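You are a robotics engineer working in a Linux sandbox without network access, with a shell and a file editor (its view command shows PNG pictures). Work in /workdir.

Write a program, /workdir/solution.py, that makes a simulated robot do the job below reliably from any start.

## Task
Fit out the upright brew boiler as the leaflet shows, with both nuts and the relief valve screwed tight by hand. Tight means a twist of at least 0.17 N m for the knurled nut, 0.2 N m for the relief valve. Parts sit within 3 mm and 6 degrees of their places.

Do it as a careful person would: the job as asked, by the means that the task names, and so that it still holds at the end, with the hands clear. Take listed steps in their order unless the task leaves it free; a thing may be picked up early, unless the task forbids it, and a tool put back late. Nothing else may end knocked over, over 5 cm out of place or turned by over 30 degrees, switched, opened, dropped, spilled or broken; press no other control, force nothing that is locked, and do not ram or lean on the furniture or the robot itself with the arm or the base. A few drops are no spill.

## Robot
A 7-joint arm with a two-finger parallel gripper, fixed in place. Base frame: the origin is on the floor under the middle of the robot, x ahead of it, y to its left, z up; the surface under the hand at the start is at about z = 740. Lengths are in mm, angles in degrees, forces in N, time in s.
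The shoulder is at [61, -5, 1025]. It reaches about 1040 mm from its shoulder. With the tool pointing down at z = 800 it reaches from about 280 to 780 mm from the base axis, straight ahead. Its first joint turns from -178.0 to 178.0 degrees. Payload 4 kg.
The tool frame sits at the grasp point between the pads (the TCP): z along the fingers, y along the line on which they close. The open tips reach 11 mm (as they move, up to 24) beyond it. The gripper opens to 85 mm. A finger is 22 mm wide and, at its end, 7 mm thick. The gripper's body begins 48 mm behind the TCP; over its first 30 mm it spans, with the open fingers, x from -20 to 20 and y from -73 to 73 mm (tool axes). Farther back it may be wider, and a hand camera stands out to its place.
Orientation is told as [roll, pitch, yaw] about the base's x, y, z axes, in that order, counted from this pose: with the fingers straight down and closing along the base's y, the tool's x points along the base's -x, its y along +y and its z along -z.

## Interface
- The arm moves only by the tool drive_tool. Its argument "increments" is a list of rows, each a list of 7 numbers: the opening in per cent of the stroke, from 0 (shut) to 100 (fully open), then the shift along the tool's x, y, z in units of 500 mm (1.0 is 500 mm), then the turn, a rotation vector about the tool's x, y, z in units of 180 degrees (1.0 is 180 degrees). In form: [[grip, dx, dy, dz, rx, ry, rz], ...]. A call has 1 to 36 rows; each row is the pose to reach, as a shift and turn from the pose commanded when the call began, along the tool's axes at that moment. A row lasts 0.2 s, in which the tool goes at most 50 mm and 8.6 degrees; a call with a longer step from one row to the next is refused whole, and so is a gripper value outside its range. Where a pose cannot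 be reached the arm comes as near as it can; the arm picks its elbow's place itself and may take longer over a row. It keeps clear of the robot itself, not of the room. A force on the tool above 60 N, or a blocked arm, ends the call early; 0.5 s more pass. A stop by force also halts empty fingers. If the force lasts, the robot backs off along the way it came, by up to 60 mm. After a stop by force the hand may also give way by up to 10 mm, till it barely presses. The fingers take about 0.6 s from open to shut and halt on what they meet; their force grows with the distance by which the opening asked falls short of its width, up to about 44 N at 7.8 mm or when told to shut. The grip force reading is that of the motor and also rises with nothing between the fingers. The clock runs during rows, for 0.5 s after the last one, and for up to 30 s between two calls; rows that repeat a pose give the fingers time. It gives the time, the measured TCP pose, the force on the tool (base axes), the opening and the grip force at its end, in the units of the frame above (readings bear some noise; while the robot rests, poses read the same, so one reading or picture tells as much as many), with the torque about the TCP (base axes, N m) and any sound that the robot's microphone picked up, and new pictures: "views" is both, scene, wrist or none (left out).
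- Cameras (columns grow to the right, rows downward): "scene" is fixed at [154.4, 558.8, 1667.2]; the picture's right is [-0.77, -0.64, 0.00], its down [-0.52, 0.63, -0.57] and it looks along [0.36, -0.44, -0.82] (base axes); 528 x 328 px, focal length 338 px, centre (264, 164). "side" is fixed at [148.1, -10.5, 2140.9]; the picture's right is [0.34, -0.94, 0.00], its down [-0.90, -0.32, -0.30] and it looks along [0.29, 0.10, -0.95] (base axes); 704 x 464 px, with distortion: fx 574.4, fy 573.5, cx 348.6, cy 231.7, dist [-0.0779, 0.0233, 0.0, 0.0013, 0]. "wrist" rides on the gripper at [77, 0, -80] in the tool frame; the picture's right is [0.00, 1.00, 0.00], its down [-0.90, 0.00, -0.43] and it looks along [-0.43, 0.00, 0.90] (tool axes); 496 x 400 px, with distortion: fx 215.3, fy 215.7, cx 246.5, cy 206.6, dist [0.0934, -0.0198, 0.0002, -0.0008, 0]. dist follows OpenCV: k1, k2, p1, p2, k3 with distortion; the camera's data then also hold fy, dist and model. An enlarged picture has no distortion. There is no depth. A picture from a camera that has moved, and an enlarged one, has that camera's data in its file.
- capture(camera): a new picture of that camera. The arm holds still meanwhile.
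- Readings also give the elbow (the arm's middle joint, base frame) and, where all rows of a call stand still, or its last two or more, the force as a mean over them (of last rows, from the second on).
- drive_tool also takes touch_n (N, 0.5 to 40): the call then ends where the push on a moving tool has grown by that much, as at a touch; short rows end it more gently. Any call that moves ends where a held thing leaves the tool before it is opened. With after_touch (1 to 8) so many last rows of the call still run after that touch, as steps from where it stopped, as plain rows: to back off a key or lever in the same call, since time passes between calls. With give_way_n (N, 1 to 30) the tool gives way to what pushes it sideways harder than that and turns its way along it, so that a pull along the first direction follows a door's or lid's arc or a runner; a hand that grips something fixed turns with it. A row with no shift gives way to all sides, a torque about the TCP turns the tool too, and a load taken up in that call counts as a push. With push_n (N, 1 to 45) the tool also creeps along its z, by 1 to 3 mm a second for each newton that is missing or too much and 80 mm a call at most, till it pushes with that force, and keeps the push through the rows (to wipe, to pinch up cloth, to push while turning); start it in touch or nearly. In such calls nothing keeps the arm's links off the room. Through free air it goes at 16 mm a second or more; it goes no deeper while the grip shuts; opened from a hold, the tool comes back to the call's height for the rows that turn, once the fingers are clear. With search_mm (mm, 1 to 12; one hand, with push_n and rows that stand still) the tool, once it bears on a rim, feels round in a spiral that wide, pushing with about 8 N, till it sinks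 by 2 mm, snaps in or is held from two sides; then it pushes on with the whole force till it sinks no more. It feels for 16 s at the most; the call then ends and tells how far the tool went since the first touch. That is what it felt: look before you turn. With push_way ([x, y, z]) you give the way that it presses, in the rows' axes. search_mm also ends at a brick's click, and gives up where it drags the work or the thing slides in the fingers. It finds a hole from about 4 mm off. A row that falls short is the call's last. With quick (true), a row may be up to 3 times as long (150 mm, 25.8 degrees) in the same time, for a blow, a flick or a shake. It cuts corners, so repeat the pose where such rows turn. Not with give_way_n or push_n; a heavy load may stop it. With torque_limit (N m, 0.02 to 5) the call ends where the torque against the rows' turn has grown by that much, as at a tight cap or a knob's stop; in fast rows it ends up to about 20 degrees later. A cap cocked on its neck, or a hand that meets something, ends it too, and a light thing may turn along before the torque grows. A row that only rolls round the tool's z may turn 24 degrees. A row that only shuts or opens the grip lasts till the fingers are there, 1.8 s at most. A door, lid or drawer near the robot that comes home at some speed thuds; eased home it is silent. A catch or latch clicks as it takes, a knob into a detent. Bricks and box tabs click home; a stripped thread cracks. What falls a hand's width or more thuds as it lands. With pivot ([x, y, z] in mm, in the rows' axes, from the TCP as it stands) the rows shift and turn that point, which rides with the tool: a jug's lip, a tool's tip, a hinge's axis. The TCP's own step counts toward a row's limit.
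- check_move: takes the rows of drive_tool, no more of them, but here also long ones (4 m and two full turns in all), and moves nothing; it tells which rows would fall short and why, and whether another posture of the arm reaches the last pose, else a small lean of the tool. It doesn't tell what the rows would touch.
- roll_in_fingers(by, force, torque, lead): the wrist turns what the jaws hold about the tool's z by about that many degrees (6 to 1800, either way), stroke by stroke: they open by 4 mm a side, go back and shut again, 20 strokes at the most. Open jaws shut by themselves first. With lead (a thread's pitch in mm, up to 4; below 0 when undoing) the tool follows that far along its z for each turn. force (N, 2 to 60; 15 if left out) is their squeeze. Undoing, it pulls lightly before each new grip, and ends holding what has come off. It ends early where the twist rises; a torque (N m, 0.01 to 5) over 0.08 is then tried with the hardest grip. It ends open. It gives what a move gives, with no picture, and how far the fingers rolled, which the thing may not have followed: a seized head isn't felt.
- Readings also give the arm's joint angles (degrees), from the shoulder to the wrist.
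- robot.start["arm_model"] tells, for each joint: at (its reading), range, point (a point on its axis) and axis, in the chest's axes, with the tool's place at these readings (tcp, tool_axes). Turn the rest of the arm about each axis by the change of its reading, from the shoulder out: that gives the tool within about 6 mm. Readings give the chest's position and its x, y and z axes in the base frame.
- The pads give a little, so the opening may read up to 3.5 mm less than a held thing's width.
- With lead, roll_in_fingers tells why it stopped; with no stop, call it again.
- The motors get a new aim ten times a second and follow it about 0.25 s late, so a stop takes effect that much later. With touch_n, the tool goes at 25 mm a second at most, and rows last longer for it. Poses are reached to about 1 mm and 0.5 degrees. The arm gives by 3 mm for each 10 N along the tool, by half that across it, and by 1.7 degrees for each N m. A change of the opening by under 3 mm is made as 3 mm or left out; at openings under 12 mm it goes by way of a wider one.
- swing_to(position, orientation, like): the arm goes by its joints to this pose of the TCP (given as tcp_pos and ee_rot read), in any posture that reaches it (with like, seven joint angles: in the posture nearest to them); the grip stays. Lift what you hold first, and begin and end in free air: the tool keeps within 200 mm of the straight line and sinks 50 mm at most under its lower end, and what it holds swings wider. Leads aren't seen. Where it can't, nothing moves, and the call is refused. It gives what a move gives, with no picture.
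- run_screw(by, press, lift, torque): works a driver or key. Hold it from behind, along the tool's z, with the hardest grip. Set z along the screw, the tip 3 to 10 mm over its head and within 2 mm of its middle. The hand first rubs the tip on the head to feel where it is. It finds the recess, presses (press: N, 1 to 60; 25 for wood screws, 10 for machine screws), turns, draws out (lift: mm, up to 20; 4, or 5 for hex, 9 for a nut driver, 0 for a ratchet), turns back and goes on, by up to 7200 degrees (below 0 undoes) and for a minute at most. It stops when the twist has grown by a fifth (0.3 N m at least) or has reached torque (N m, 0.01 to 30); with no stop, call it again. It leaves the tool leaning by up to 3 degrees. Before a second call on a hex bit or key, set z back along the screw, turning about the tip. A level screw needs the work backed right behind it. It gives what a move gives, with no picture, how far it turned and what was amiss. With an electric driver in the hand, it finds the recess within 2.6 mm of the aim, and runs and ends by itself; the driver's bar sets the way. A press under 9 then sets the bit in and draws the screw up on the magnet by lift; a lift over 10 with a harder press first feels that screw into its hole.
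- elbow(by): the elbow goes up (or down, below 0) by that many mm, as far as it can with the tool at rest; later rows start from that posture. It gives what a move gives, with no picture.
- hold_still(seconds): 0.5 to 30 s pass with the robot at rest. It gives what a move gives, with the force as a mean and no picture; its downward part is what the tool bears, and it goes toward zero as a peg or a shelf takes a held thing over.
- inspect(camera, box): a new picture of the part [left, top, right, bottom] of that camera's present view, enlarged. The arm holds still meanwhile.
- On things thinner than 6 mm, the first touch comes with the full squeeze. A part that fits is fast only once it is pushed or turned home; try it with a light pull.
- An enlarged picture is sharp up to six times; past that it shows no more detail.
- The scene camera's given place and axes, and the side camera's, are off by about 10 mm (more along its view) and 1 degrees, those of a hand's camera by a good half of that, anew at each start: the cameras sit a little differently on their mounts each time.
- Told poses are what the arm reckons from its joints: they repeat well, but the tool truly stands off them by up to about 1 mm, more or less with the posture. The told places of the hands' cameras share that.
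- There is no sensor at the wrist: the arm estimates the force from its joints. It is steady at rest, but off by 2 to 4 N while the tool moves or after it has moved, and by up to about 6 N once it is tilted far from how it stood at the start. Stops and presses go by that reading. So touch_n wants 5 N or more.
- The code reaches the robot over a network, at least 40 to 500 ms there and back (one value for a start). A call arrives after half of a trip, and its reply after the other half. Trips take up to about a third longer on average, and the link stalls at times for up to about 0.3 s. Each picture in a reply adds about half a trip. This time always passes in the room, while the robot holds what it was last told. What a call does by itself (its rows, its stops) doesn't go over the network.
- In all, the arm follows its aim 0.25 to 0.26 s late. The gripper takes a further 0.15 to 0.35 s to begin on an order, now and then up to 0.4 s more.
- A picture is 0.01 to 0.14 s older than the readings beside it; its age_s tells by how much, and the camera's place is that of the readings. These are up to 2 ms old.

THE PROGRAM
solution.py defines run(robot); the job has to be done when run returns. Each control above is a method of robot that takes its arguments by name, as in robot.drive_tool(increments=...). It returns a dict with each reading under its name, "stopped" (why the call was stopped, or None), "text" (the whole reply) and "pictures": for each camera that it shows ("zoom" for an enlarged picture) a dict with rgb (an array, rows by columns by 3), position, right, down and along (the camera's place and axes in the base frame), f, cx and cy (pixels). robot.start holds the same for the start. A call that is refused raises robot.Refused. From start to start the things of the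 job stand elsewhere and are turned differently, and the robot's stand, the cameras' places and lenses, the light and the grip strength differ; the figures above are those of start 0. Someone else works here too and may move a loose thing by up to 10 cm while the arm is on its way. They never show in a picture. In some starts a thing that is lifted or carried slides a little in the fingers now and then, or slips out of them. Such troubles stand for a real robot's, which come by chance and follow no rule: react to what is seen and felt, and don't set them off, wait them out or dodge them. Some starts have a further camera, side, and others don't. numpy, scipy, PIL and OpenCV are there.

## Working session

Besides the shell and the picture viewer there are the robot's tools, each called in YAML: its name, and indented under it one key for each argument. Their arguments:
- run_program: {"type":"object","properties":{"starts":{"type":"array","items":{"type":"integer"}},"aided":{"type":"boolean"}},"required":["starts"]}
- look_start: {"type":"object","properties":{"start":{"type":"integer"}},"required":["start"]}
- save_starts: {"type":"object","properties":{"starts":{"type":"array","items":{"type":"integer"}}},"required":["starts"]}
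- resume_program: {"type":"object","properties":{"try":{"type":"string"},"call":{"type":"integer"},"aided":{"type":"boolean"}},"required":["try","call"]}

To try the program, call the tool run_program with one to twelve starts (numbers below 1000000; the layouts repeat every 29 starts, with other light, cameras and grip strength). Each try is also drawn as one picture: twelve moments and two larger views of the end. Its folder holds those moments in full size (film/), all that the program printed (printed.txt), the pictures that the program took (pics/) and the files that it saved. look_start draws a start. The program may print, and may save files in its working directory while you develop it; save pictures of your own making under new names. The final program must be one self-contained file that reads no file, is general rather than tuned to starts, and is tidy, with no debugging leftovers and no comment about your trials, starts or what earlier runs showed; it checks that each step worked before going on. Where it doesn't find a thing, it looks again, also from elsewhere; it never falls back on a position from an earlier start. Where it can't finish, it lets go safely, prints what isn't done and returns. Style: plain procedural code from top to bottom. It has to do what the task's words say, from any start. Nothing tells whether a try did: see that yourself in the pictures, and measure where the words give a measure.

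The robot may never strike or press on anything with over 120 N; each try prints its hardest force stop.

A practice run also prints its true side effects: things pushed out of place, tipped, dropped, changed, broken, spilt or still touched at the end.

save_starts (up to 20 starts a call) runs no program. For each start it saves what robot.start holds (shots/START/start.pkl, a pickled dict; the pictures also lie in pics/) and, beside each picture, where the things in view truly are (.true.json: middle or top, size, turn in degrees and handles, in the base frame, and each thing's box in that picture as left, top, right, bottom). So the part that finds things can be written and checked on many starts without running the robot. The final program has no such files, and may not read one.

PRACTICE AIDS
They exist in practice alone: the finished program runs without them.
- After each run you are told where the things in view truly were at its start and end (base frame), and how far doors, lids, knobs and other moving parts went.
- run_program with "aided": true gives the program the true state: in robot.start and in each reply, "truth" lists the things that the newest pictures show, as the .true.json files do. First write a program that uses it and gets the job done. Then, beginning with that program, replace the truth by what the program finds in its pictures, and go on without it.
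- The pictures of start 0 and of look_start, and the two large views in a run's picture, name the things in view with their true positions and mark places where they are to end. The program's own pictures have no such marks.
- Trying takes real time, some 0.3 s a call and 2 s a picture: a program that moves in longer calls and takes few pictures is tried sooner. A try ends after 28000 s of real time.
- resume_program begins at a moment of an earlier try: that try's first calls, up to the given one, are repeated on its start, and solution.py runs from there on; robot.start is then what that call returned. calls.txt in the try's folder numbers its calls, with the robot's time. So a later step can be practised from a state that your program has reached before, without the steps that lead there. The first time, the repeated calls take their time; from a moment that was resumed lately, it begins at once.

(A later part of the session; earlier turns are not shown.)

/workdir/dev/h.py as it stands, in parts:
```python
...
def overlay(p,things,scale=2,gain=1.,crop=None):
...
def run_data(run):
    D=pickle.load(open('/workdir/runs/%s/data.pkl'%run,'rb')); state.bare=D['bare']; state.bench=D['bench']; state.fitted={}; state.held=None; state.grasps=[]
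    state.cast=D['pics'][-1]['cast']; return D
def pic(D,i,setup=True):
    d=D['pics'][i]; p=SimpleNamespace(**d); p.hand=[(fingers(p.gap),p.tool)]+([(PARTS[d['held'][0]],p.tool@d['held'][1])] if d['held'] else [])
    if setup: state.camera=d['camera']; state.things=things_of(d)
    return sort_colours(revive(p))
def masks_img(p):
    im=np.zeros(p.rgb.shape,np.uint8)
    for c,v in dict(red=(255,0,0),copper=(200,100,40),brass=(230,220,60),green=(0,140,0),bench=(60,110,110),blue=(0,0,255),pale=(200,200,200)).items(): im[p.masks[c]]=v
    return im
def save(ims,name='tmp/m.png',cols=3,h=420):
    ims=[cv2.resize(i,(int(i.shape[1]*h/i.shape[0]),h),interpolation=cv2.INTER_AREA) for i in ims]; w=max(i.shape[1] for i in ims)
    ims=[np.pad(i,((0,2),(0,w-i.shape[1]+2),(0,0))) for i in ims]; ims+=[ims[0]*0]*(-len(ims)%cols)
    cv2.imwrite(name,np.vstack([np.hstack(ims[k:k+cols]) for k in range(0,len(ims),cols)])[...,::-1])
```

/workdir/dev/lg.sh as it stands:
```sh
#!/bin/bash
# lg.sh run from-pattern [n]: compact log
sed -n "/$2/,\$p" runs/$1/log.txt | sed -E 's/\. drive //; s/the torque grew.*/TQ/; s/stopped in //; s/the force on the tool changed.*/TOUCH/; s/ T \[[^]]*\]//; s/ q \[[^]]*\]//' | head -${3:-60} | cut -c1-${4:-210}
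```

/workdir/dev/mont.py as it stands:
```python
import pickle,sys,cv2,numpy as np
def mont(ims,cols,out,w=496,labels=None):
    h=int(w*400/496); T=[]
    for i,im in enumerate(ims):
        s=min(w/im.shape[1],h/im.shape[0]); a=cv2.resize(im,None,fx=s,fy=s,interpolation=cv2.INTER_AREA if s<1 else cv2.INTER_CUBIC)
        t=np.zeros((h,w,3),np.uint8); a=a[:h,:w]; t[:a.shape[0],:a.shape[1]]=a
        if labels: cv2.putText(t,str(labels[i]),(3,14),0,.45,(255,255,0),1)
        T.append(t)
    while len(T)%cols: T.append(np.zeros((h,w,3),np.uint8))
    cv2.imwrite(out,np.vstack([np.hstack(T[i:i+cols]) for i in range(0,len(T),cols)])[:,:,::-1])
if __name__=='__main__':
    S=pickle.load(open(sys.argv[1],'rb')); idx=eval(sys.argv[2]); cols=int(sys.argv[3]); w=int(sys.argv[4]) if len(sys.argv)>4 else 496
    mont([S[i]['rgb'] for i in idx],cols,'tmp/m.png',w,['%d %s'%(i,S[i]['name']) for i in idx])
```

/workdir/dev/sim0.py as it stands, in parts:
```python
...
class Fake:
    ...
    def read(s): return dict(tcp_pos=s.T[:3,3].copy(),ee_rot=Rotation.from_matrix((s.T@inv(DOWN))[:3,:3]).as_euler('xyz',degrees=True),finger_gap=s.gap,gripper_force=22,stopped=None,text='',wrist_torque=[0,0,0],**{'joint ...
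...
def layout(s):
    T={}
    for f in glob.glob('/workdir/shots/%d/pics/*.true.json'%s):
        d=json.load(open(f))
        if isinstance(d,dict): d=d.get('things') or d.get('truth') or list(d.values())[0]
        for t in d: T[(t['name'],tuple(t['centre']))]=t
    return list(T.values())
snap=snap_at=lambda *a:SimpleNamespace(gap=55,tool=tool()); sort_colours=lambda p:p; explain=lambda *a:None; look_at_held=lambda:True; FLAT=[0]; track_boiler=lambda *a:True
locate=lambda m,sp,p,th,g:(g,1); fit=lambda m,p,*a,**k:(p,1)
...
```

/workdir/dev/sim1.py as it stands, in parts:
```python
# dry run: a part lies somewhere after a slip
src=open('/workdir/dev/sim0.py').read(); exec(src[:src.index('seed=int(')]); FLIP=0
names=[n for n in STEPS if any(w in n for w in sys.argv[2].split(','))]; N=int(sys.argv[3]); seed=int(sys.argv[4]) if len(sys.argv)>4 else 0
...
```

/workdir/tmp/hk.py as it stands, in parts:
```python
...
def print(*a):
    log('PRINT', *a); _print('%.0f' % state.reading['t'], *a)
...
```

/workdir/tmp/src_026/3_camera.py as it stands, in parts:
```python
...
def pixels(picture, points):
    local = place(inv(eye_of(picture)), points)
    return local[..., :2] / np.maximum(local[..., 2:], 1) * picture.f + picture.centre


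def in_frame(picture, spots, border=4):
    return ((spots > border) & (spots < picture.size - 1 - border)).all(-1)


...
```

```bash
cd /workdir && grep -E "PRINT|locate|second nut|first nut|snap" runs/026_start11/log.txt | head -120 | cut -c1-220 | grep -v "snap" | head -60
```

```text
  70.1 #33       < locate heating element [551.9  36.3 794. ] yaw 43.8 tilt 0.0 sure 0.50 truth [([552.0, 37.0, 790.0], 44.0, 0)] cpu 4.4
  70.1 #33       < locate gasket [630.9 359.1 757.5] yaw 79.9 tilt 0.0 sure 0.79 truth [([631.0, 360.0, 757.0], -100.0, 0)] cpu 1.4
  70.1 #33       < locate thermostat probe [731.  -90.9 786.9] yaw 25.1 tilt 5.7 sure 0.58 truth [([729.0, -91.0, 787.0], -100.0, 0)] cpu 1.5
  70.1 #33       < locate relief valve [ 537.4 -107.9  752.4] yaw -98.7 tilt 92.1 sure 0.68 truth [([537.0, -107.0, 752.0], -38.0, 93)] cpu 4.4
  70.1 #33       < locate first nut [547.2 234.8 751.4] yaw -102.7 tilt 32.0 sure 0.73 truth [([505.0, 382.0, 754.0], -94.0, 0), ([547.0, 236.0, 751.0], 135.0, 28)] cpu 1.1
  70.1 #33       < locate first nut [503.9 378.4 755.3] yaw 47.8 tilt 75.9 sure 0.25 truth [([505.0, 382.0, 754.0], -94.0, 0), ([547.0, 236.0, 751.0], 135.0, 28)] cpu 0.4
  70.1 #33       < locate copper washer [612.9 276.  757.1] yaw 68.3 tilt 0.0 sure 0.39 truth [([613.0, 277.0, 757.0], -100.0, 0)] cpu 0.6
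        first nut [547.2 234.8 751.4] yaw -102.7 tilt 32.0
  93.0 #37     < locate gasket [631.1 359.3 757.5] yaw -100.2 tilt 0.0 sure 0.77 truth [([631.0, 360.0, 757.0], -100.0, 0)] cpu 0.2
 132.3 #59     < locate heating element [552.2  36.7 794. ] yaw 44.0 tilt 0.0 sure 0.48 truth [([552.0, 37.0, 790.0], 44.0, 0)] cpu 0.6
 167.7 #77 > install first nut
 167.7 #77   > take first nut
 167.7 #77     < plan_grasp first nut parking None slant 32 goal [545.1 224.6 768.3] spare 12 flat 0 cpu 0.2
 174.3 #81     < locate first nut [548.  235.7 750.4] yaw 0.3 tilt 24.4 sure 0.37 truth [([505.0, 382.0, 754.0], -94.0, 0), ([547.0, 236.0, 751.0], 135.0, 28)] cpu 0.3
 174.3 #81     < plan_grasp first nut parking None slant 24 goal [546.8 226.8 770.3] spare 12 flat 0 cpu 0.3
 174.3 #81     > pick first nut
 184.2 #87   > put_in first nut
 197.5 #95   > tighten first nut
 414.7 #126   > check first nut
 418.5 #130     fit first nut [704.8 122.7 883.9] yaw 11.3 tilt 0.9 moved [-0.5 -0.2 -0.1] [ 0.6  0.4 -0.1] support 0.68
 418.5 #130 > install second nut
 418.5 #130   > take second nut
 418.5 #130     > survey second nut
 452.5 #151       < locate thermostat probe [730.6 -91.4 786.7] yaw 11.0 tilt 4.8 sure 0.60 truth [([729.0, -91.0, 787.0], -100.0, 0)] cpu 2.1
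 452.5 #151       < locate relief valve [ 537.2 -108.1  752.5] yaw -158.5 tilt 91.2 sure 0.68 truth [([537.0, -107.0, 752.0], -38.0, 93)] cpu 3.7
 452.5 #151       < locate first nut [504.9 376.3 750.8] yaw 76.6 tilt 30.6 sure 0.21 truth [([505.0, 382.0, 754.0], -94.0, 0), ([705.0, 124.0, 884.0], 133.0, 0)] cpu 0.5
 452.5 #151       < locate copper washer [612.9 275.6 757.1] yaw 15.0 tilt 0.0 sure 0.40 truth [([613.0, 277.0, 757.0], -100.0, 0)] cpu 0.7
 496.6 #172       < locate thermostat probe [731.1 -96.2 787.7] yaw 23.9 tilt 8.7 sure 0.49 truth [([729.0, -91.0, 787.0], -100.0, 0)] cpu 0.8
 496.6 #172       < locate relief valve [ 536.9 -108.   752.5] yaw -39.4 tilt 91.3 sure 0.68 truth [([537.0, -107.0, 752.0], -38.0, 93)] cpu 3.7
 496.6 #172       < locate first nut [658.4 721.8 752.2] yaw 94.0 tilt 62.1 sure 0.36 truth [([505.0, 382.0, 754.0], -94.0, 0), ([705.0, 124.0, 884.0], 133.0, 0)] cpu 0.5
 496.6 #172       < locate copper washer [612.6 275.7 757.1] yaw 0.3 tilt 0.0 sure 0.56 truth [([613.0, 277.0, 757.0], -100.0, 0)] cpu 0.4
        first nut [703.7 122.2 884. ] yaw 11.0 tilt 0.2
        second nut [658.4 721.8 752.2] yaw 94.0 tilt 62.1
 522.5 #177     < locate first nut None sure 0.00 truth [([505.0, 382.0, 754.0], -94.0, 0), ([705.0, 124.0, 884.0], 133.0, 0)] cpu 0.0
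 522.5 #177   PRINT Trouble with the second nut: the second nut is no longer where it was.
 526.0 #179   > survey second nut
 564.5 #201     < locate thermostat probe [731.7 -92.8 787. ] yaw -18.6 tilt 6.4 sure 0.60 truth [([729.0, -91.0, 787.0], -100.0, 0)] cpu 0.9
 564.5 #201     < locate relief valve [ 537.  -108.3  752.4] yaw -158.0 tilt 91.4 sure 0.66 truth [([537.0, -107.0, 752.0], -38.0, 93)] cpu 3.5
 564.5 #201     < locate first nut [612.8 275.6 753.6] yaw 0.6 tilt 0.0 sure 0.20 truth [([505.0, 382.0, 754.0], -94.0, 0), ([705.0, 124.0, 884.0], 133.0, 0)] cpu 0.8
 564.5 #201     < locate copper washer [612.6 275.4 757.1] yaw -135.7 tilt 0.0 sure 0.33 truth [([613.0, 277.0, 757.0], -100.0, 0)] cpu 0.6
 607.6 #222     < locate thermostat probe [730.8 -96.  786.5] yaw 20.4 tilt 7.8 sure 0.56 truth [([729.0, -91.0, 787.0], -100.0, 0)] cpu 1.7
 607.6 #222     < locate relief valve [ 537.2 -107.9  752.3] yaw -98.7 tilt 92.6 sure 0.67 truth [([537.0, -107.0, 752.0], -38.0, 93)] cpu 3.3
 607.6 #222     < locate first nut [505.1 380.6 756.4] yaw -80.4 tilt 43.5 sure 0.22 truth [([505.0, 382.0, 754.0], -94.0, 0), ([705.0, 124.0, 884.0], 133.0, 0)] cpu 0.7
 607.6 #222     < locate copper washer [612.6 275.5 757.1] yaw 1.3 tilt 0.0 sure 0.66 truth [([613.0, 277.0, 757.0], -100.0, 0)] cpu 0.4
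```

```bash
cd /workdir && cat dev/v6.py; sed -n 30,80p dev/h.py; cat > /tmp/t.py <<'E'
src=open('/workdir/dev/sim0.py').read(); exec(src[:src.index('snap=snap_at')])
for s in range(20):
    L=layout(s); print(s,[(t['name'].split()[-1],t['centre'][2],t['tilt']) for t in L if any(w in t['name'] for w in('nut','valve','element'))])
E
python3 /tmp/t.py; ls shots
```

```text
exec(open('/workdir/dev/h.py').read())
D=run_data(sys.argv[1]); ims=[]
for i in eval(sys.argv[2]):
    p=pic(D,i); m=list(state.things.values())+p.hand[1:]
    ims.append(overlay(p,m,2)); ims.append(overlay(p,[],2))
save(ims,cols=int(sys.argv[3]) if len(sys.argv)>3 else 4,h=400)
        for u in (pixels(p,P)+.5)*scale-.5:
            if abs(u).max()<5000: cv2.circle(im,(int(round(u[0])),int(round(u[1]))),1 if scale>1 else 0,(255,0,255),-1); U.append(u)
    if crop and U:
        U=np.array(U); a=np.maximum(U.min(0)-crop,0).astype(int); b=(U.max(0)+crop).astype(int); c=im[a[1]:b[1],a[0]:b[0]]
        if c.size: im=c
    return im
def show(pose,model=None):
    c=place(pose,model.middle if model else (0,0,0)); return '%s yaw %.1f tilt %.1f'%(np.round(c,1),yaw_of(pose),tilt_of(pose))
def delta():
    d=inv(CAMERA)@state.camera; return np.r_[d[:3,3],turn_of(d)]
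def things_of(d):
    th={}
    for n,(x,w) in d['things'].items():
        th[n]=(PARTS[n] if n in PARTS else BOILER if n=='boiler' else LEAFLET if n=='leaflet' else BOARD_KINDS[x][0] if n.startswith('board') else shape([prism(x,0,65)],50)),w
    return th
def run_data(run):
    D=pickle.load(open('/workdir/runs/%s/data.pkl'%run,'rb')); state.bare=D['bare']; state.bench=D['bench']; state.fitted={}; state.held=None; state.grasps=[]
    state.cast=D['pics'][-1]['cast']; return D
def pic(D,i,setup=True):
    d=D['pics'][i]; p=SimpleNamespace(**d); p.hand=[(fingers(p.gap),p.tool)]+([(PARTS[d['held'][0]],p.tool@d['held'][1])] if d['held'] else [])
    if setup: state.camera=d['camera']; state.things=things_of(d)
    return sort_colours(revive(p))
def masks_img(p):
    im=np.zeros(p.rgb.shape,np.uint8)
    for c,v in dict(red=(255,0,0),copper=(200,100,40),brass=(230,220,60),green=(0,140,0),bench=(60,110,110),blue=(0,0,255),pale=(200,200,200)).items(): im[p.masks[c]]=v
    return im
def save(ims,name='tmp/m.png',cols=3,h=420):
    ims=[cv2.resize(i,(int(i.shape[1]*h/i.shape[0]),h),interpolation=cv2.INTER_AREA) for i in ims]; w=max(i.shape[1] for i in ims)
    ims=[np.pad(i,((0,2),(0,w-i.shape[1]+2),(0,0))) for i in ims]; ims+=[ims[0]*0]*(-len(ims)%cols)
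    cv2.imwrite(name,np.vstack([np.hstack(ims[k:k+cols]) for k in range(0,len(ims),cols)])[...,::-1])
0 [('element', 790.0, 0), ('nut', 746.0, 0), ('nut', 746.0, 0), ('valve', 760.0, 93)]
1 [('element', 790.0, 0), ('nut', 746.0, 0), ('nut', 754.0, 0), ('valve', 752.0, 93)]
2 [('element', 790.0, 0), ('nut', 746.0, 0), ('nut', 754.0, 0), ('valve', 752.0, 93)]
3 [('element', 790.0, 0), ('nut', 746.0, 0), ('nut', 754.0, 0), ('valve', 760.0, 93)]
4 [('element', 798.0, 0), ('nut', 754.0, 0), ('nut', 746.0, 0), ('valve', 759.0, 74)]
5 [('element', 790.0, 0), ('nut', 746.0, 0), ('nut', 754.0, 0), ('valve', 752.0, 93)]
6 [('element', 790.0, 0), ('nut', 754.0, 0), ('nut', 746.0, 0), ('valve', 757.0, 78)]
7 [('element', 790.0, 0), ('nut', 754.0, 0), ('nut', 754.0, 0), ('valve', 758.0, 78)]
8 [('element', 790.0, 0), ('nut', 750.0, 23), ('nut', 746.0, 0), ('valve', 752.0, 93)]
9 [('element', 762.0, 83), ('nut', 746.0, 0), ('nut', 746.0, 0), ('valve', 760.0, 93)]
10 [('element', 762.0, 83), ('nut', 746.0, 0), ('nut', 746.0, 0), ('valve', 760.0, 93)]
11 [('element', 790.0, 0), ('nut', 754.0, 0), ('nut', 751.0, 28), ('valve', 752.0, 93)]
12 [('element', 790.0, 0), ('nut', 746.0, 0), ('nut', 746.0, 0), ('valve', 752.0, 93)]
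13 [('element', 790.0, 0), ('nut', 746.0, 0), ('nut', 754.0, 0), ('valve', 760.0, 93)]
14 [('element', 790.0, 0), ('nut', 754.0, 0), ('nut', 752.0, 37), ('valve', 752.0, 93)]
15 [('element', 790.0, 0), ('nut', 746.0, 0), ('nut', 752.0, 37), ('valve', 760.0, 93)]
16 [('element', 790.0, 0), ('nut', 746.0, 0), ('nut', 746.0, 0), ('valve', 758.0, 76)]
17 [('element', 790.0, 0), ('nut', 746.0, 0), ('nut', 746.0, 0), ('valve', 752.0, 93)]
18 [('element', 798.0, 0), ('nut', 746.0, 0), ('nut', 746.0, 0), ('valve', 752.0, 93)]
19 [('element', 790.0, 0), ('nut', 746.0, 0), ('nut', 746.0, 0), ('valve', 760.0, 93)]
0
1
10
11
12
13
14
15
16
17
18
19
2
3
4
5
6
7
8
9
```

```bash
cd /workdir && sed -n '/install first nut/,/tighten first/p' runs/026_start10/log.txt | grep -E "snap|locate|PRINT|held|TOUCH|touch" | cut -c1-260
```

```text
 186.8 #100     snap 31
 188.4 #102     snap 32
 188.4 #102     < locate first nut [392.6 371.7 746. ] yaw -7.0 tilt 0.0 sure 0.66 truth [([392.0, 372.0, 746.0], 76.0, 0), ([431.0, 268.0, 746.0], -77.0, 0)] cpu 0.2
 192.5 #106       . drive n=5 g=36.0 {'touch_n': 8} -> [392.2, 372.3, 765.8] [0.0, -0.2, 173.1] gap 36.4 F [1.3, 2.7, 2.0] T [-0.38, 0.35, -0.04] q [ 43  46  -7  95   8  40 -62]  
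 196.5 #109     . drive n=15 g=0.0  -> [448.4, 281.0, 865.9] [0.6, -2.7, -158.4] gap 0.0 F [1.1, 2.1, -0.1] T [-0.3, 0.31, 0.0] q [ 25  37 -17  91  12  56 -24] stopped in row 5: the held thing left the tool; the commanded pose is now the measured one 
 198.1 #109   PRINT Trouble with the first nut: the part left the fingers.
 206.8 #114     snap 33
 208.9 #116     snap 34
 210.9 #118     snap 35
 213.1 #120     snap 36
 215.5 #122     snap 37
 221.6 #124     snap 38
 223.6 #126     snap 39
 225.6 #128     snap 40
 227.7 #130     snap 41
 229.9 #132     snap 42
 229.9 #132     < locate thermostat probe [624.5 -82.7 784.8] yaw 23.7 tilt 0.0 sure 0.54 truth [([624.0, -82.0, 787.0], -101.0, 0)] cpu 1.3
 229.9 #132     < locate relief valve [ 498.6 -185.6  760. ] yaw 175.7 tilt 92.2 sure 0.67 truth [([498.0, -185.0, 760.0], -123.0, 93)] cpu 3.7
 229.9 #132     < locate first nut [431.4 267.  746. ] yaw 5.6 tilt 0.0 sure 0.88 truth [([450.0, 330.0, 746.0], 168.0, 180), ([431.0, 268.0, 746.0], -77.0, 0)] cpu 0.9
 229.9 #132     < locate first nut [449.9 328.9 746. ] yaw 101.6 tilt 0.0 sure 0.84 truth [([450.0, 330.0, 746.0], 168.0, 180), ([431.0, 268.0, 746.0], -77.0, 0)] cpu 0.9
 229.9 #132     < locate copper washer [641.1 365.3 757.1] yaw -4.4 tilt 0.0 sure 0.88 truth [([641.0, 365.0, 757.0], -103.0, 0)] cpu 0.7
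 247.2 #134     snap 43
 248.8 #136     snap 44
 248.8 #136     < locate first nut [431.4 267.4 746. ] yaw -2.9 tilt 0.0 sure 0.63 truth [([450.0, 330.0, 746.0], 168.0, 180), ([431.0, 268.0, 746.0], -77.0, 0)] cpu 0.3
 253.5 #140       . drive n=5 g=36.0 {'touch_n': 8} -> [430.7, 267.8, 766.1] [-0.2, -0.2, 102.1] gap 36.4 F [2.9, -1.5, 0.6] T [0.21, 0.59, 0.06] q [  27   43  -12  104   15   34 -127]  
 260.9 #144     snap 45
 260.9 #145     snap 46
 260.9 #145     held moved True [-0.4  0.2  0. ] [-0.  0.  0.] world [540.3 184.5 980.3] yaw 83.6 tilt 0.5 truth [([450.0, 330.0, 746.0], 168.0, 180), ([540.0, 184.0, 980.0], 10.0, 0)]
 266.3 #150     . drive n=11 g=0.0 {'touch_n': 6} -> [577.3, 174.3, 910.0] [-0.3, 0.1, -171.1] gap 24.7 F [2.1, 1.2, 1.3] T [-0.16, 0.43, -0.03] q [ -2  44 -39  76  28  69 -30] stopped in row 8: the force on the tool changed by as much as was asked; the comman
```

```bash
cd /workdir && cat > /tmp/t.py <<'E'
exec(open('/workdir/dev/h.py').read())
D=run_data('026_start10'); ims=[]
for i in (31,32,43,44,46,49,50,52):
    p=pic(D,i); im=overlay(p,[],2,1.3); ims.append(im)
save(ims,cols=4,h=400)
D=run_data('026_start11'); ims=[]
for i in range(10):
    p=pic(D,i); u=pixels(p,np.array([505,382,754.]))
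    if in_frame(p,u,15):
        x,y=u.round().astype(int); c=lambda a:cv2.resize(a[max(y-30,0):y+30,max(x-30,0):x+30],(240,240),interpolation=cv2.INTER_NEAREST)
        ims+= [c(p.rgb.astype(np.uint8)),c(masks_img(p))]
save(ims,'tmp/m2.png',cols=6,h=240)
E
python3 /tmp/t.py
```

```text
(no output)
```

View /workdir/tmp/m.png

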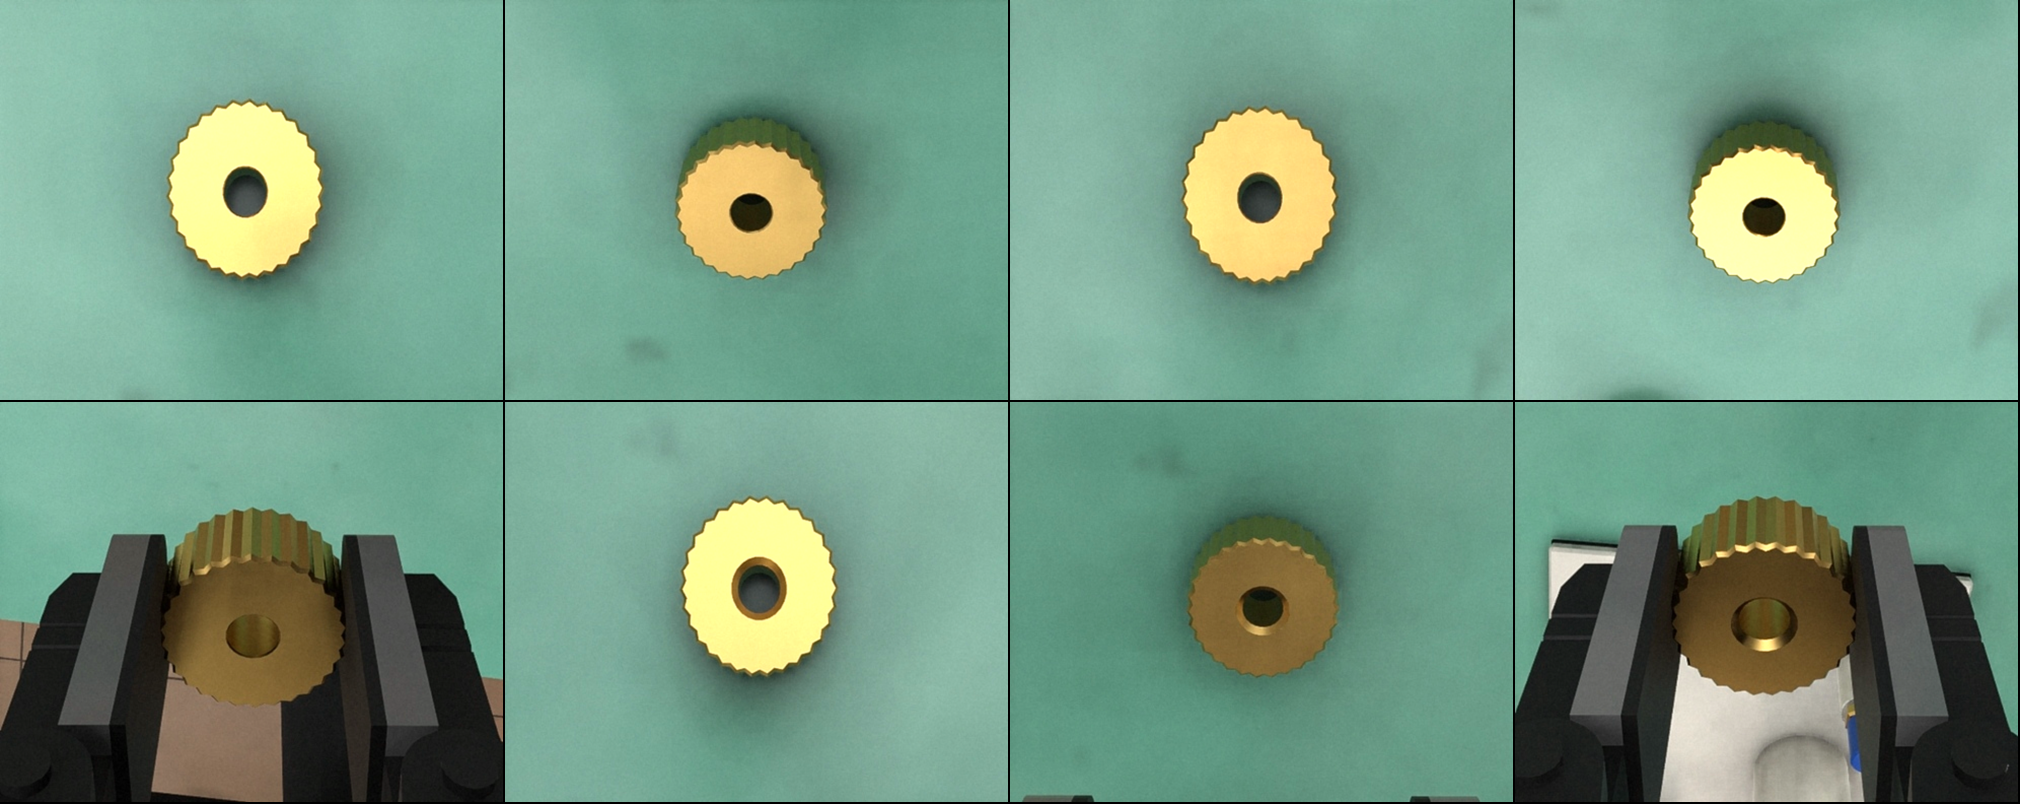

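View /workdir/tmp/m2.png

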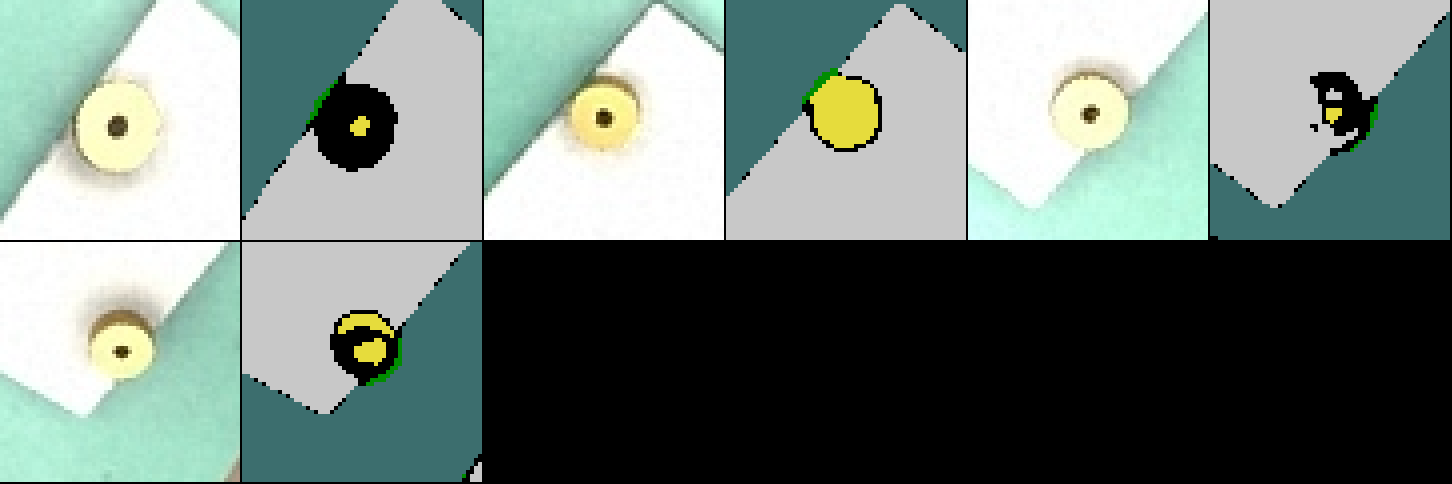

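```bash
cd /workdir && sed -n '/install thermostat/,/install relief/p' runs/026_start5/log.txt | grep -E "locate|PRINT|held|touch|fit |> |plan_" | sed -E 's/ T \[[^]]*\]//; s/ q \[[^]]*\]//' | cut -c1-250; echo; dev/lg.sh 026_start7 "install second nut" 200 260 | grep -E "locate first|PRINT|held|touch|fit |> |plan_|TOUCH" | head -30
```

```text
 741.7 #196 > install thermostat probe
 741.7 #196   > take thermostat probe
 741.7 #196     < plan_grasp thermostat probe parking None slant 5 goal [757.6 -58.6 826.3] spare 12 flat 0 cpu 0.2
 741.7 #197     . drive n=11 g=33.0  -> [769.8, -137.0, 907.8] [3.7, -2.4, -66.5] gap 33.6 F [0.8, -0.1, -0.1]  
 744.9 #199     . drive n=4 g=33.0  -> [751.9, -57.2, 905.5] [4.1, -2.3, -66.6] gap 33.6 F [0.7, -0.5, 0.7]  
 746.7 #200     < locate thermostat probe [758.6 -59.3 785.2] yaw 39.9 tilt 0.0 sure 0.66 truth [([759.0, -59.0, 787.0], -65.0, 0)] cpu 0.7
 746.7 #200     < plan_grasp thermostat probe parking None slant 6 goal [757.3 -60.4 826.6] spare 12 flat 0 cpu 0.2
 746.7 #200     > pick thermostat probe
 746.7 #201       . drive n=1 g=25.8  -> [751.9, -57.2, 905.5] [4.1, -2.3, -66.6] gap 25.6 F [0.8, -0.6, 0.7]  
 749.0 #202       . drive n=12 g=25.8  -> [753.4, -63.7, 864.0] [0.2, 6.1, -140.1] gap 25.6 F [4.9, -1.0, 0.5]  
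 752.0 #203       . drive n=3 g=25.8  -> [756.1, -60.8, 844.5] [-0.1, 5.9, -140.1] gap 25.6 F [2.6, 0.4, 0.8]  
 753.3 #204       . drive n=2 g=25.8  -> [755.7, -61.8, 844.6] [-0.1, 5.9, -140.0] gap 25.6 F [2.2, 0.3, 1.5]  
 754.3 #205       . drive n=5 g=25.8 {'touch_n': 8} -> [757.6, -60.9, 827.0] [0.2, 6.1, -140.4] gap 25.6 F [-0.2, 0.1, 0.8]  
 755.9 #206       . drive n=1 g=0.0  -> [757.6, -60.5, 826.7] [0.1, 6.1, -140.4] gap 13.6 F [0.8, 1.0, 1.9]  
 757.1 #207       . drive n=5 g=0.0  -> [758.0, -60.1, 871.3] [0.2, 6.2, -140.4] gap 0.0 F [-0.1, 0.4, 0.8] stopped in row 5: the held thing left the tool; the commanded pose is now the measured one 
 758.4 #207   PRINT Trouble with the thermostat probe: the part left the fingers.
 758.4 #207   > recover 
 758.4 #208     . drive n=1 g=10.0  -> [757.8, -59.9, 870.9] [0.1, 6.1, -140.3] gap 9.9 F [2.2, -0.4, 1.0]  
 759.6 #209     . drive n=5 g=10.0  -> [757.7, -60.5, 931.8] [0.1, 6.1, -140.3] gap 9.9 F [1.2, 0.4, 1.2]  
 761.2 #209   > survey thermostat probe
 761.2 #210     . drive n=1 g=85.0  -> [757.8, -60.4, 931.4] [0.1, 6.1, -140.3] gap 85.3 F [1.2, 0.5, 1.3]  
 762.7 #211     . drive n=14 g=85.0  -> [489.3, -219.3, 1069.5] [0.1, -0.1, -84.0] gap 85.3 F [1.0, -2.3, 0.4]  
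 766.1 #213     . drive n=6 g=85.0  -> [490.6, -49.8, 1069.9] [-0.1, -0.1, -77.5] gap 85.3 F [1.0, -1.8, 0.8]  
 768.1 #215     . drive n=6 g=85.0  -> [489.3, 120.6, 1070.9] [0.3, 0.1, -69.7] gap 85.3 F [-0.2, 0.6, -0.4]  
 770.1 #217     . drive n=6 g=85.0  -> [489.7, 289.3, 1069.8] [-0.3, 0.0, -63.6] gap 85.3 F [0.4, 0.4, 0.0]  
 772.1 #219     . drive n=9 g=85.0  -> [489.6, 459.6, 1070.0] [0.0, 0.1, -59.4] gap 85.3 F [-1.4, -0.3, 0.7]  
 774.9 #221     . drive n=26 g=85.0  -> [569.2, 377.1, 1070.0] [-0.2, 0.0, 117.2] gap 85.3 F [1.1, -1.1, 0.9]  
 780.9 #223     . drive n=7 g=85.0  -> [600.2, 229.3, 1071.1] [0.0, -0.1, 112.6] gap 85.3 F [0.7, -0.5, 1.5]  
 783.1 #225     . drive n=6 g=85.0  -> [600.5, 60.8, 1069.9] [0.3, 0.2, 107.1] gap 85.3 F [1.7, 0.2, 1.0]  
 785.1 #227     . drive n=6 g=85.0  -> [600.1, -110.5, 1069.5] [-0.3, -0.1, 101.3] gap 85.3 F [0.7, 1.6, 0.9]  
 787.1 #229     . drive n=7 g=85.0  -> [599.4, -279.9, 1070.0] [0.2, 0.0, 95.7] gap 85.3 F [0.5, 0.1, 0.2]  
 789.4 #230     < locate thermostat probe [761.1 -57.  785.7] yaw 30.9 tilt 6.2 sure 0.56 truth [([758.0, -59.0, 787.0], -66.0, 0)] cpu 1.1
 789.4 #230     < locate relief valve [576.  -18.1 752.7] yaw -32.4 tilt 94.0 sure 0.63 truth [([577.0, -19.0, 752.0], 28.0, 93)] cpu 4.4
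 789.4 #230     < locate copper washer [635.7 292.8 757.1] yaw 5.5 tilt 0.0 sure 0.89 truth [([636.0, 293.0, 757.0], -93.0, 0)] cpu 0.4
 789.4 #230   > take thermostat probe
 789.4 #230     < plan_grasp thermostat probe parking None slant 6 goal [757.  -58.8 826.9] spare 12 flat 0 cpu 0.1
 789.4 #231     . drive n=13 g=85.0  -> [747.5, 28.8, 909.1] [-6.0, -2.2, 91.2] gap 85.3 F [1.1, -0.9, -0.3]  
 801.5 #233     . drive n=4 g=85.0  -> [749.1, -62.9, 905.6] [-5.6, -2.4, 91.1] gap 85.3 F [0.5, 0.6, 0.7]  
 803.1 #234     < locate thermostat probe [758.4 -58.5 785.8] yaw -5.4 tilt 0.0 sure 0.67 truth [([758.0, -59.0, 787.0], -66.0, 0)] cpu 0.7
 803.1 #234     < plan_grasp thermostat probe parking None slant 6 goal [757.4 -59.9 827.1] spare 12 flat 0 cpu 0.2
 803.1 #234     > pick thermostat probe
 803.1 #235       . drive n=1 g=25.8  -> [749.2, -62.6, 906.1] [-5.6, -2.4, 91.1] gap 26.0 F [0.5, 0.6, 0.8]  
 805.5 #236       . drive n=6 g=25.8  -> [755.2, -62.7, 864.4] [0.0, -6.0, 54.4] gap 26.0 F [0.3, -0.6, 0.5]  
 807.4 #237       . drive n=3 g=25.8  -> [756.7, -61.6, 845.3] [-0.1, -6.0, 54.5] gap 26.0 F [1.3, 0.0, 1.1]  
 808.6 #238       . drive n=5 g=25.8 {'touch_n': 8} -> [757.4, -60.3, 827.1] [0.0, -6.0, 55.0] gap 26.0 F [1.3, -0.2, 1.5]  
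 810.2 #239       . drive n=1 g=0.0  -> [757.3, -60.2, 826.9] [0.0, -6.0, 55.0] gap 14.0 F [1.4, 0.1, 1.9]  
 811.4 #240       . drive n=5 g=0.0  -> [756.6, -60.1, 881.9] [0.0, -6.0, 55.0] gap 14.0 F [1.0, 0.4, 0.6]  
 813.0 #240   > put_in thermostat probe
 813.0 #241     . drive n=14 g=0.0  -> [712.1, 204.6, 1005.3] [0.0, -6.1, 78.5] gap 13.6 F [-1.3, 0.5, -0.9]  
 816.6 #242       fit boiler [704.5 129.7 814.9] yaw 77.5 tilt 0.2 moved [ 0.3 -0.3 -0. ] [-0.   0.  -0.5] support 0.87
 816.6 #242     fit heating element [700.2 107.9 836.2] yaw -103.3 tilt 0.2 moved [ 0.1  0.6 -0. ] [ 0.  -0.  -0.8] support 0.92
 816.6 #243     held moved True [ 0.5 -0.3  0.1] [-0. -0.  0.] world [712.5 206.2 963.8] yaw 18.1 tilt 0.1 truth [([712.0, 206.0, 965.0], -59.0, 0)]
 816.6 #244     . drive n=8 g=0.0  -> [699.4, 105.6, 958.7] [-0.4, -6.1, 76.9] gap 13.6 F [0.9, -0.5, -0.3]  
 819.7 #245     . drive n=24 g=0.0 {'touch_n': 6} -> [699.1, 106.5, 908.8] [-0.3, -6.0, 76.9] gap 13.6 F [1.5, 1.1, 2.3] stopped in row 24: the force on the tool changed by as much as was asked; the commanded pose now lies on the row's line, as far a
 825.0 #246     . drive n=1 g=22.0  -> [699.1, 106.6, 908.7] [-0.3, -6.0, 76.9] gap 22.4 F [1.9, 1.2, 1.9]  
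 826.3 #247     . drive n=2 g=22.0  -> [698.4, 103.3, 938.7] [0.0, -6.1, 77.4] gap 22.4 F [1.3, 1.2, 1.5]  
 827.4 #247   > check thermostat probe
 827.4 #248     . drive n=6 g=22.0  -> [691.1, 194.9, 1012.9] [-0.2, -0.3, 89.3] gap 22.4 F [2.3, -0.3, 1.6]  
 829.2 #250     . drive n=4 g=22.0  -> [700.7, 107.4, 1013.8] [0.0, 0.0, 89.4] gap 22.4 F [0.1, 1.6, 1.0]  
 830.8 #251     fit thermostat probe [700.3 108.5 867. ] yaw 9.9 tilt 0.5 moved [ 0.5  0.7 -0.5] [ 0.3 -0.2 -6.8] support 0.75
 830.8 #251 > install copper washer
 830.8 #251   > take copper washer
 830.8 #251     < plan_grasp copper washer parking None slant 0 goal [635.6 292.9 777.8] spare 12 flat 0 cpu 0.2
 830.8 #252     . drive n=11 g=22.0  -> [625.5, 382.6, 853.2] [-0.1, 0.3, 95.6] gap 22.4 F [1.7, -1.1, -0.8]  
 834.2 #254     . drive n=4 g=22.0  -> [636.2, 292.1, 854.4] [0.2, -0.2, 95.8] gap 22.4 F [-0.1, 1.3, 0.1]  
 836.0 #255     < locate copper washer [635.6 293.1 757.1] yaw 177.8 tilt 0.0 sure 0.77 truth [([636.0, 293.0, 757.0], -93.0, 0)] cpu 0.2
 836.0 #255     < plan_grasp copper washer parking None slant 0 goal [635.7 293.  777.8] spare 12 flat 0 cpu 0.2
 836.0 #255     > pick copper washer
 836.0 #256       . drive n=1 g=36.0  -> [636.3, 292.3, 854.4] [0.1, -0.2, 95.8] gap 36.4 F [-0.1, 1.3, 0.2]  
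 837.7 #257       . drive n=3 g=36.0  -> [636.1, 293.1, 804.2] [0.2, 0.2, 87.6] gap 36.4 F [0.0, 0.6, 0.6]  
 839.0 #258       . drive n=2 g=36.0  -> [635.3, 292.6, 795.4] [-0.1, -0.1, 87.7] gap 36.4 F [1.1, -0.2, 1.7]  
 840.0 #259       . drive n=5 g=36.0 {'touch_n': 8} -> [635.2, 292.8, 777.7] [0.0, 0.0, 87.7] gap 36.4 F [0.9, -0.4, 1.5]  
 841.6 #260       . drive n=1 g=21.0  -> [635.6, 293.6, 777.9] [-0.1, 0.0, 87.8] gap 23.9 F [0.5, -0.7, 1.2]  
 843.0 #261       . drive n=3 g=21.0  -> [636.0, 293.2, 813.2] [-0.1, -0.1, 87.7] gap 23.9 F [0.6, 0.3, 1.1]  
 844.2 #261   > put_in copper washer
 844.2 #262     . drive n=9 g=21.0  -> [700.8, 193.0, 996.0] [0.0, -0.1, 77.7] gap 23.9 F [0.8, 0.7, 0.5]  
 846.6 #263       fit boiler [704.2 129.5 814.9] yaw 77.6 tilt 0.2 moved [-0.3  0.2  0. ] [ 0.  -0.   0.1] support 0.88
 846.6 #264     held moved True [0.3 0.2 2.9] [-0. -0.  0.] world [701.  193.  972.5] yaw 167.8 tilt 0.1 truth [([701.0, 192.0, 975.0], -103.0, 0)]
 846.6 #265     . drive n=5 g=21.0  -> [713.8, 169.3, 911.2] [-0.4, -0.1, 77.3] gap 23.9 F [1.4, 0.9, 1.8]  
 849.0 #266     . drive n=2 g=21.0  -> [712.2, 170.1, 910.8] [-0.1, -0.1, 77.6] gap 23.9 F [1.1, -1.0, -0.4]  
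 850.2 #267     . drive n=2 g=21.0  -> [712.2, 168.7, 912.7] [-0.2, -0.1, 77.6] gap 23.9 F [1.5, 0.1, 2.0]  
 851.3 #268     . drive n=2 g=21.0  -> [712.3, 170.0, 911.3] [-0.2, -0.1, 77.6] gap 23.9 F [1.7, -0.2, 2.0]  
 852.3 #269     . drive n=11 g=21.0 {'touch_n': 6} -> [713.0, 170.2, 897.9] [-0.2, -0.2, 77.2] gap 23.9 F [2.6, 2.9, 1.5] stopped in row 9: the force on the tool changed by as much as was asked; the commanded pose now lies on the row's line, as far a
 854.6 #270     . drive n=1 g=31.9  -> [712.7, 169.0, 897.7] [-0.2, -0.2, 77.2] gap 31.6 F [0.7, 1.0, -0.6]  
 855.8 #271     . drive n=2 g=31.9  -> [712.8, 169.2, 928.2] [-0.2, -0.2, 77.2] gap 31.6 F [1.0, 0.2, 1.1]  
 856.9 #271   > check copper washer
 856.9 #272     . drive n=5 g=31.9  -> [718.7, 89.7, 965.4] [0.2, 0.1, 94.4] gap 31.6 F [1.5, -0.1, 0.6]  
 858.5 #274     . drive n=6 g=31.9  -> [611.6, 180.7, 964.4] [-0.1, 0.1, 94.6] gap 31.6 F [2.5, 0.2, 1.9]  
 860.5 #275     fit copper washer [712.8 169.5 867.1] yaw 167.6 tilt 0.2 moved [-0.1 -0.1 -0.8] [ 0.  -0.4  0.1] support 0.33
 860.5 #275   PRINT Trouble with the copper washer: the copper washer is not seen in its place.
 860.5 #275   > recover 
 860.5 #276     . drive n=1 g=41.6  -> [611.6, 180.9, 963.9] [0.0, 0.1, 94.6] gap 41.6 F [1.5, -0.6, 1.6]  
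 861.9 #277     . drive n=6 g=41.6  -> [611.5, 180.9, 1024.7] [-0.1, 0.1, 94.6] gap 41.6 F [1.0, -1.2, 0.8]  
 863.7 #277   > survey copper washer
 863.7 #278     . drive n=1 g=85.0  -> [611.6, 180.8, 1024.3] [0.0, 0.1, 94.6] gap 85.3 F [1.1, -1.0, 0.7]  
 865.6 #279     . drive n=28 g=85.0  -> [491.2, -220.6, 1069.1] [0.2, 0.1, -84.0] gap 85.3 F [-0.8, 0.1, 0.6]  
 871.9 #281     . drive n=6 g=85.0  -> [488.5, -49.1, 1069.9] [-0.1, -0.3, -77.3] gap 85.3 F [0.0, -1.5, 1.9]  
 873.9 #283     . drive n=6 g=85.0  -> [489.5, 119.9, 1070.6] [0.0, 0.0, -69.4] gap 85.3 F [1.0, -1.1, -0.3]  
 875.9 #285     . drive n=6 g=85.0  -> [490.7, 289.5, 1071.1] [0.0, 0.1, -64.1] gap 85.3 F [1.7, -0.6, 0.9]  
 877.9 #287     . drive n=9 g=85.0  -> [489.2, 459.8, 1069.6] [-0.1, 0.0, -59.3] gap 85.3 F [1.7, 0.3, 0.3]  
 880.5 #289     . drive n=26 g=85.0  -> [568.7, 376.3, 1070.4] [-0.2, -0.4, 117.3] gap 85.3 F [2.1, -0.1, 1.5]  
 886.5 #291     . drive n=6 g=85.0  -> [600.0, 230.7, 1070.6] [0.0, 0.3, 112.9] gap 85.3 F [1.0, -0.2, 1.6]  
 888.6 #293     . drive n=6 g=85.0  -> [599.4, 59.1, 1070.3] [-0.2, -0.1, 107.2] gap 85.3 F [0.2, 0.0, 1.1]  
 890.9 #295     . drive n=6 g=85.0  -> [599.8, -109.4, 1070.0] [0.2, 0.1, 101.0] gap 85.3 F [1.3, -0.3, 1.4]  
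 892.9 #297     . drive n=7 g=85.0  -> [599.4, -280.1, 1070.1] [-0.3, -0.1, 95.6] gap 85.3 F [2.0, -1.3, 2.2]  
 895.2 #298     < locate relief valve [576.1 -18.2 753.1] yaw -32.5 tilt 95.2 sure 0.64 truth [([577.0, -19.0, 752.0], 28.0, 93)] cpu 4.8
 895.2 #298     < locate copper washer [712.5 169.5 876.1] yaw -122.3 tilt 24.4 sure 0.58 truth [([713.0, 169.0, 877.0], -109.0, 25)] cpu 0.5
 895.2 #298   > take copper washer
 895.2 #298     < plan_grasp copper washer parking None slant 18 goal [712.  163.  895.8] spare 12 flat 0 cpu 0.1
 895.2 #299     . drive n=17 g=85.0  -> [710.8, 224.9, 994.8] [-0.8, -18.1, 87.9] gap 85.3 F [1.5, -0.2, 0.7]  
 907.8 #301     . drive n=4 g=85.0  -> [709.7, 138.4, 967.9] [-1.3, -18.8, 87.9] gap 85.3 F [0.9, -0.4, 0.4]  
 909.4 #302     < locate copper washer [712.6 169.2 877.2] yaw -130.7 tilt 25.1 sure 0.58 truth [([713.0, 169.0, 877.0], -109.0, 25)] cpu 0.2
 909.4 #302     < plan_grasp copper washer parking None slant 19 goal [711.3 162.5 896.8] spare 12 flat 0 cpu 0.2
 909.4 #302     > pick copper washer
 909.4 #303       . drive n=1 g=36.0  -> [709.7, 138.8, 968.0] [-1.3, -18.7, 87.9] gap 36.4 F [1.0, -0.2, 0.3]  
 911.4 #304       . drive n=3 g=36.0  -> [709.2, 154.5, 921.7] [-5.7, -18.2, 94.8] gap 36.4 F [1.0, 0.1, 1.2]  
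 912.6 #305       . drive n=2 g=36.0  -> [709.5, 155.5, 913.6] [-5.9, -18.7, 94.8] gap 36.4 F [0.1, -0.3, 0.5]  
 913.7 #306       . drive n=2 g=36.0  -> [709.6, 157.3, 913.9] [-6.1, -18.3, 95.2] gap 36.4 F [0.9, -1.2, -0.9]  
 914.7 #307       . drive n=5 g=36.0 {'touch_n': 8} -> [711.6, 162.6, 896.7] [-6.1, -18.3, 95.2] gap 36.4 F [1.9, 0.6, 1.0]  
 916.3 #308       . drive n=1 g=21.0  -> [711.4, 162.4, 896.7] [-6.1, -18.3, 95.2] gap 23.9 F [2.2, 0.4, 1.2]  
 917.7 #309       . drive n=3 g=21.0  -> [711.0, 162.4, 931.8] [-6.1, -18.2, 95.2] gap 23.9 F [0.5, 1.2, -0.2]  
 918.9 #309   > put_in copper washer
 918.9 #310     . drive n=7 g=21.0  -> [675.9, 187.8, 989.0] [-0.4, 5.9, 122.8] gap 23.9 F [0.8, -0.2, -0.1]  
 921.0 #311       fit boiler [704.2 129.6 814.9] yaw 77.4 tilt 0.2 moved [0.2 0.2 0. ] [-0.   0.  -0.5] support 0.88
 921.0 #312     held moved True [ 0.1 -0.3 -0. ] [0. 0. 0.] world [677.  185.9 968.5] yaw -102.4 tilt 0.4 truth [([678.0, 186.0, 969.0], -80.0, 4)]
 921.0 #313     . drive n=4 g=21.0  -> [712.1, 171.2, 908.2] [0.0, 6.2, 122.9] gap 23.9 F [1.4, 1.2, 0.9]  
 923.2 #314     . drive n=11 g=21.0 {'touch_n': 6} -> [711.4, 171.5, 891.8] [-0.6, 6.2, 122.3] gap 23.9 F [-0.6, -1.9, 1.1] stopped in row 10: the force on the tool changed by as much as was asked; the commanded pose now lies on the row's line, as fa
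 925.7 #315     . drive n=1 g=31.9  -> [712.0, 171.4, 892.0] [-0.6, 6.2, 122.3] gap 32.1 F [0.0, 0.1, 1.3]  
 927.0 #316     . drive n=2 g=31.9  -> [710.0, 173.8, 921.3] [-0.6, 6.2, 122.4] gap 32.1 F [1.3, 0.3, 2.3]  
 928.1 #316   > check copper washer
 928.1 #317     . drive n=5 g=31.9  -> [617.8, 132.4, 965.8] [-0.1, -0.2, 122.4] gap 32.1 F [1.1, 0.2, 0.8]  
 929.7 #319     . drive n=5 g=31.9  -> [664.1, 245.2, 963.9] [0.3, 0.2, 122.8] gap 32.1 F [0.8, -0.1, 1.2]  
 931.7 #320     fit copper washer [713.  170.  868.5] yaw -103.0 tilt 0.3 moved [-0.7 -0.   0.5] [-0.1 -0.4 -0.4] support 0.76
 931.7 #320 > install relief valve

 378.7 #132 > install second nut
 378.7 #132   > take second nut
 378.7 #132     < plan_grasp second nut parking None slant 0 goal [445.8 203.3 773.8] spare 12 flat 0 cpu 0.2
 378.7 #133     n=8 g=33.0  -> [348.0, 175.4, 852.7] [0.2, -0.1, -85.5] gap 33.7 F [1.9, -0.6, 0.8]  
 381.3 #135     n=4 g=33.0  -> [446.1, 203.4, 850.9] [-0.4, -0.2, -85.5] gap 33.7 F [1.1, -1.1, -0.7]  
 382.8 #136     < locate first nut [445.4 204.1 754. ] yaw -142.9 tilt 0.0 sure 0.59 truth [([445.0, 203.0, 754.0], -15.0, 0), ([502.0, 78.0, 884.0], -49.0, 0)] cpu 0.3
 382.8 #136     < plan_grasp second nut parking None slant 0 goal [445.6 204.  773.8] spare 12 flat 0 cpu 0.1
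 382.8 #136     > pick second nut
 382.8 #137       n=1 g=36.0  -> [445.8, 203.3, 851.1] [-0.3, -0.2, -85.5] gap 36.3 F [1.0, -1.0, -0.6]  
 384.6 #138       n=3 g=36.0  -> [445.8, 204.6, 800.8] [0.2, 0.2, -82.5] gap 36.3 F [1.1, -1.1, 0.2]  
 385.8 #139       n=2 g=36.0  -> [445.5, 203.9, 792.3] [-0.1, 0.0, -83.1] gap 36.3 F [-0.4, 0.6, -0.4]  
 386.7 #140       n=5 g=36.0 {'touch_n': 8} -> [445.9, 203.9, 773.3] [-0.2, 0.0, -82.6] gap 36.3 F [0.2, 0.0, -0.5]  
 388.3 #141       n=1 g=0.0  -> [445.8, 203.9, 773.3] [-0.2, 0.0, -82.6] gap 24.8 F [0.0, 0.0, -0.6]  
 389.5 #142       n=3 g=0.0  -> [446.2, 204.3, 809.1] [-0.2, 0.0, -82.6] gap 24.8 F [0.4, -0.1, -1.0]  
 390.6 #142   > put_in second nut
 390.6 #143     n=29 g=0.0  -> [501.8, 161.7, 901.5] [-0.3, -0.1, 172.5] gap 0.0 F [0.5, -0.4, -0.8] row 15: the held thing left the tool; the commanded pose is now the measured one 
 394.1 #143   PRINT Trouble with the second nut: the part left the fingers.
 394.1 #143   > recover 
 394.1 #144     n=1 g=10.0  -> [501.4, 161.6, 902.0] [-0.2, 0.0, 172.6] gap 9.9 F [0.2, -0.7, -0.5]  
 395.2 #145     n=6 g=10.0  -> [501.7, 161.6, 962.3] [-0.2, 0.0, 172.5] gap 9.9 F [-0.3, -0.5, -1.1]  
 397.0 #145   > survey second nut
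 397.0 #146     n=1 g=85.0  -> [501.7, 161.7, 962.1] [-0.2, 0.0, 172.5] gap 85.1 F [-0.3, -0.5, -1.2]  
 398.5 #147     n=16 g=85.0  -> [489.7, -220.6, 1068.6] [-0.2, 0.2, -84.4] gap 85.1 F [1.0, -1.3, -0.3]  
 402.5 #149     n=6 g=85.0  -> [489.3, -49.0, 1070.0] [0.2, -0.2, -76.9] gap 85.1 F [0.9, -1.7, -0.7]  
 404.4 #151     n=6 g=85.0  -> [489.7, 119.6, 1070.5] [-0.3, 0.1, -69.7] gap 85.1 F [0.6, -1.0, 0.4]  
 406.3 #153     n=6 g=85.0  -> [490.3, 290.3, 1069.6] [0.0, 0.0, -63.8] gap 85.1 F [2.0, -1.8, -0.6]  
 408.3 #155     n=8 g=85.0  -> [490.0, 459.9, 1070.0] [0.1, 0.0, -59.2] gap 85.1 F [1.4, -0.7, -0.1]  
 410.8 #157     n=26 g=85.0  -> [568.3, 375.8, 1070.2] [-0.1, -0.1, 117.0] gap 85.1 F [1.5, -1.6, -0.6]  
 416.7 #159     n=6 g=85.0  -> [599.5, 230.2, 1070.8] [0.1, 0.0, 112.8] gap 85.1 F [1.1, -0.1, -0.6]  
 418.6 #161     n=6 g=85.0  -> [600.0, 59.8, 1070.2] [-0.4, 0.2, 107.1] gap 85.1 F [1.7, -0.6, 0.8]  
```

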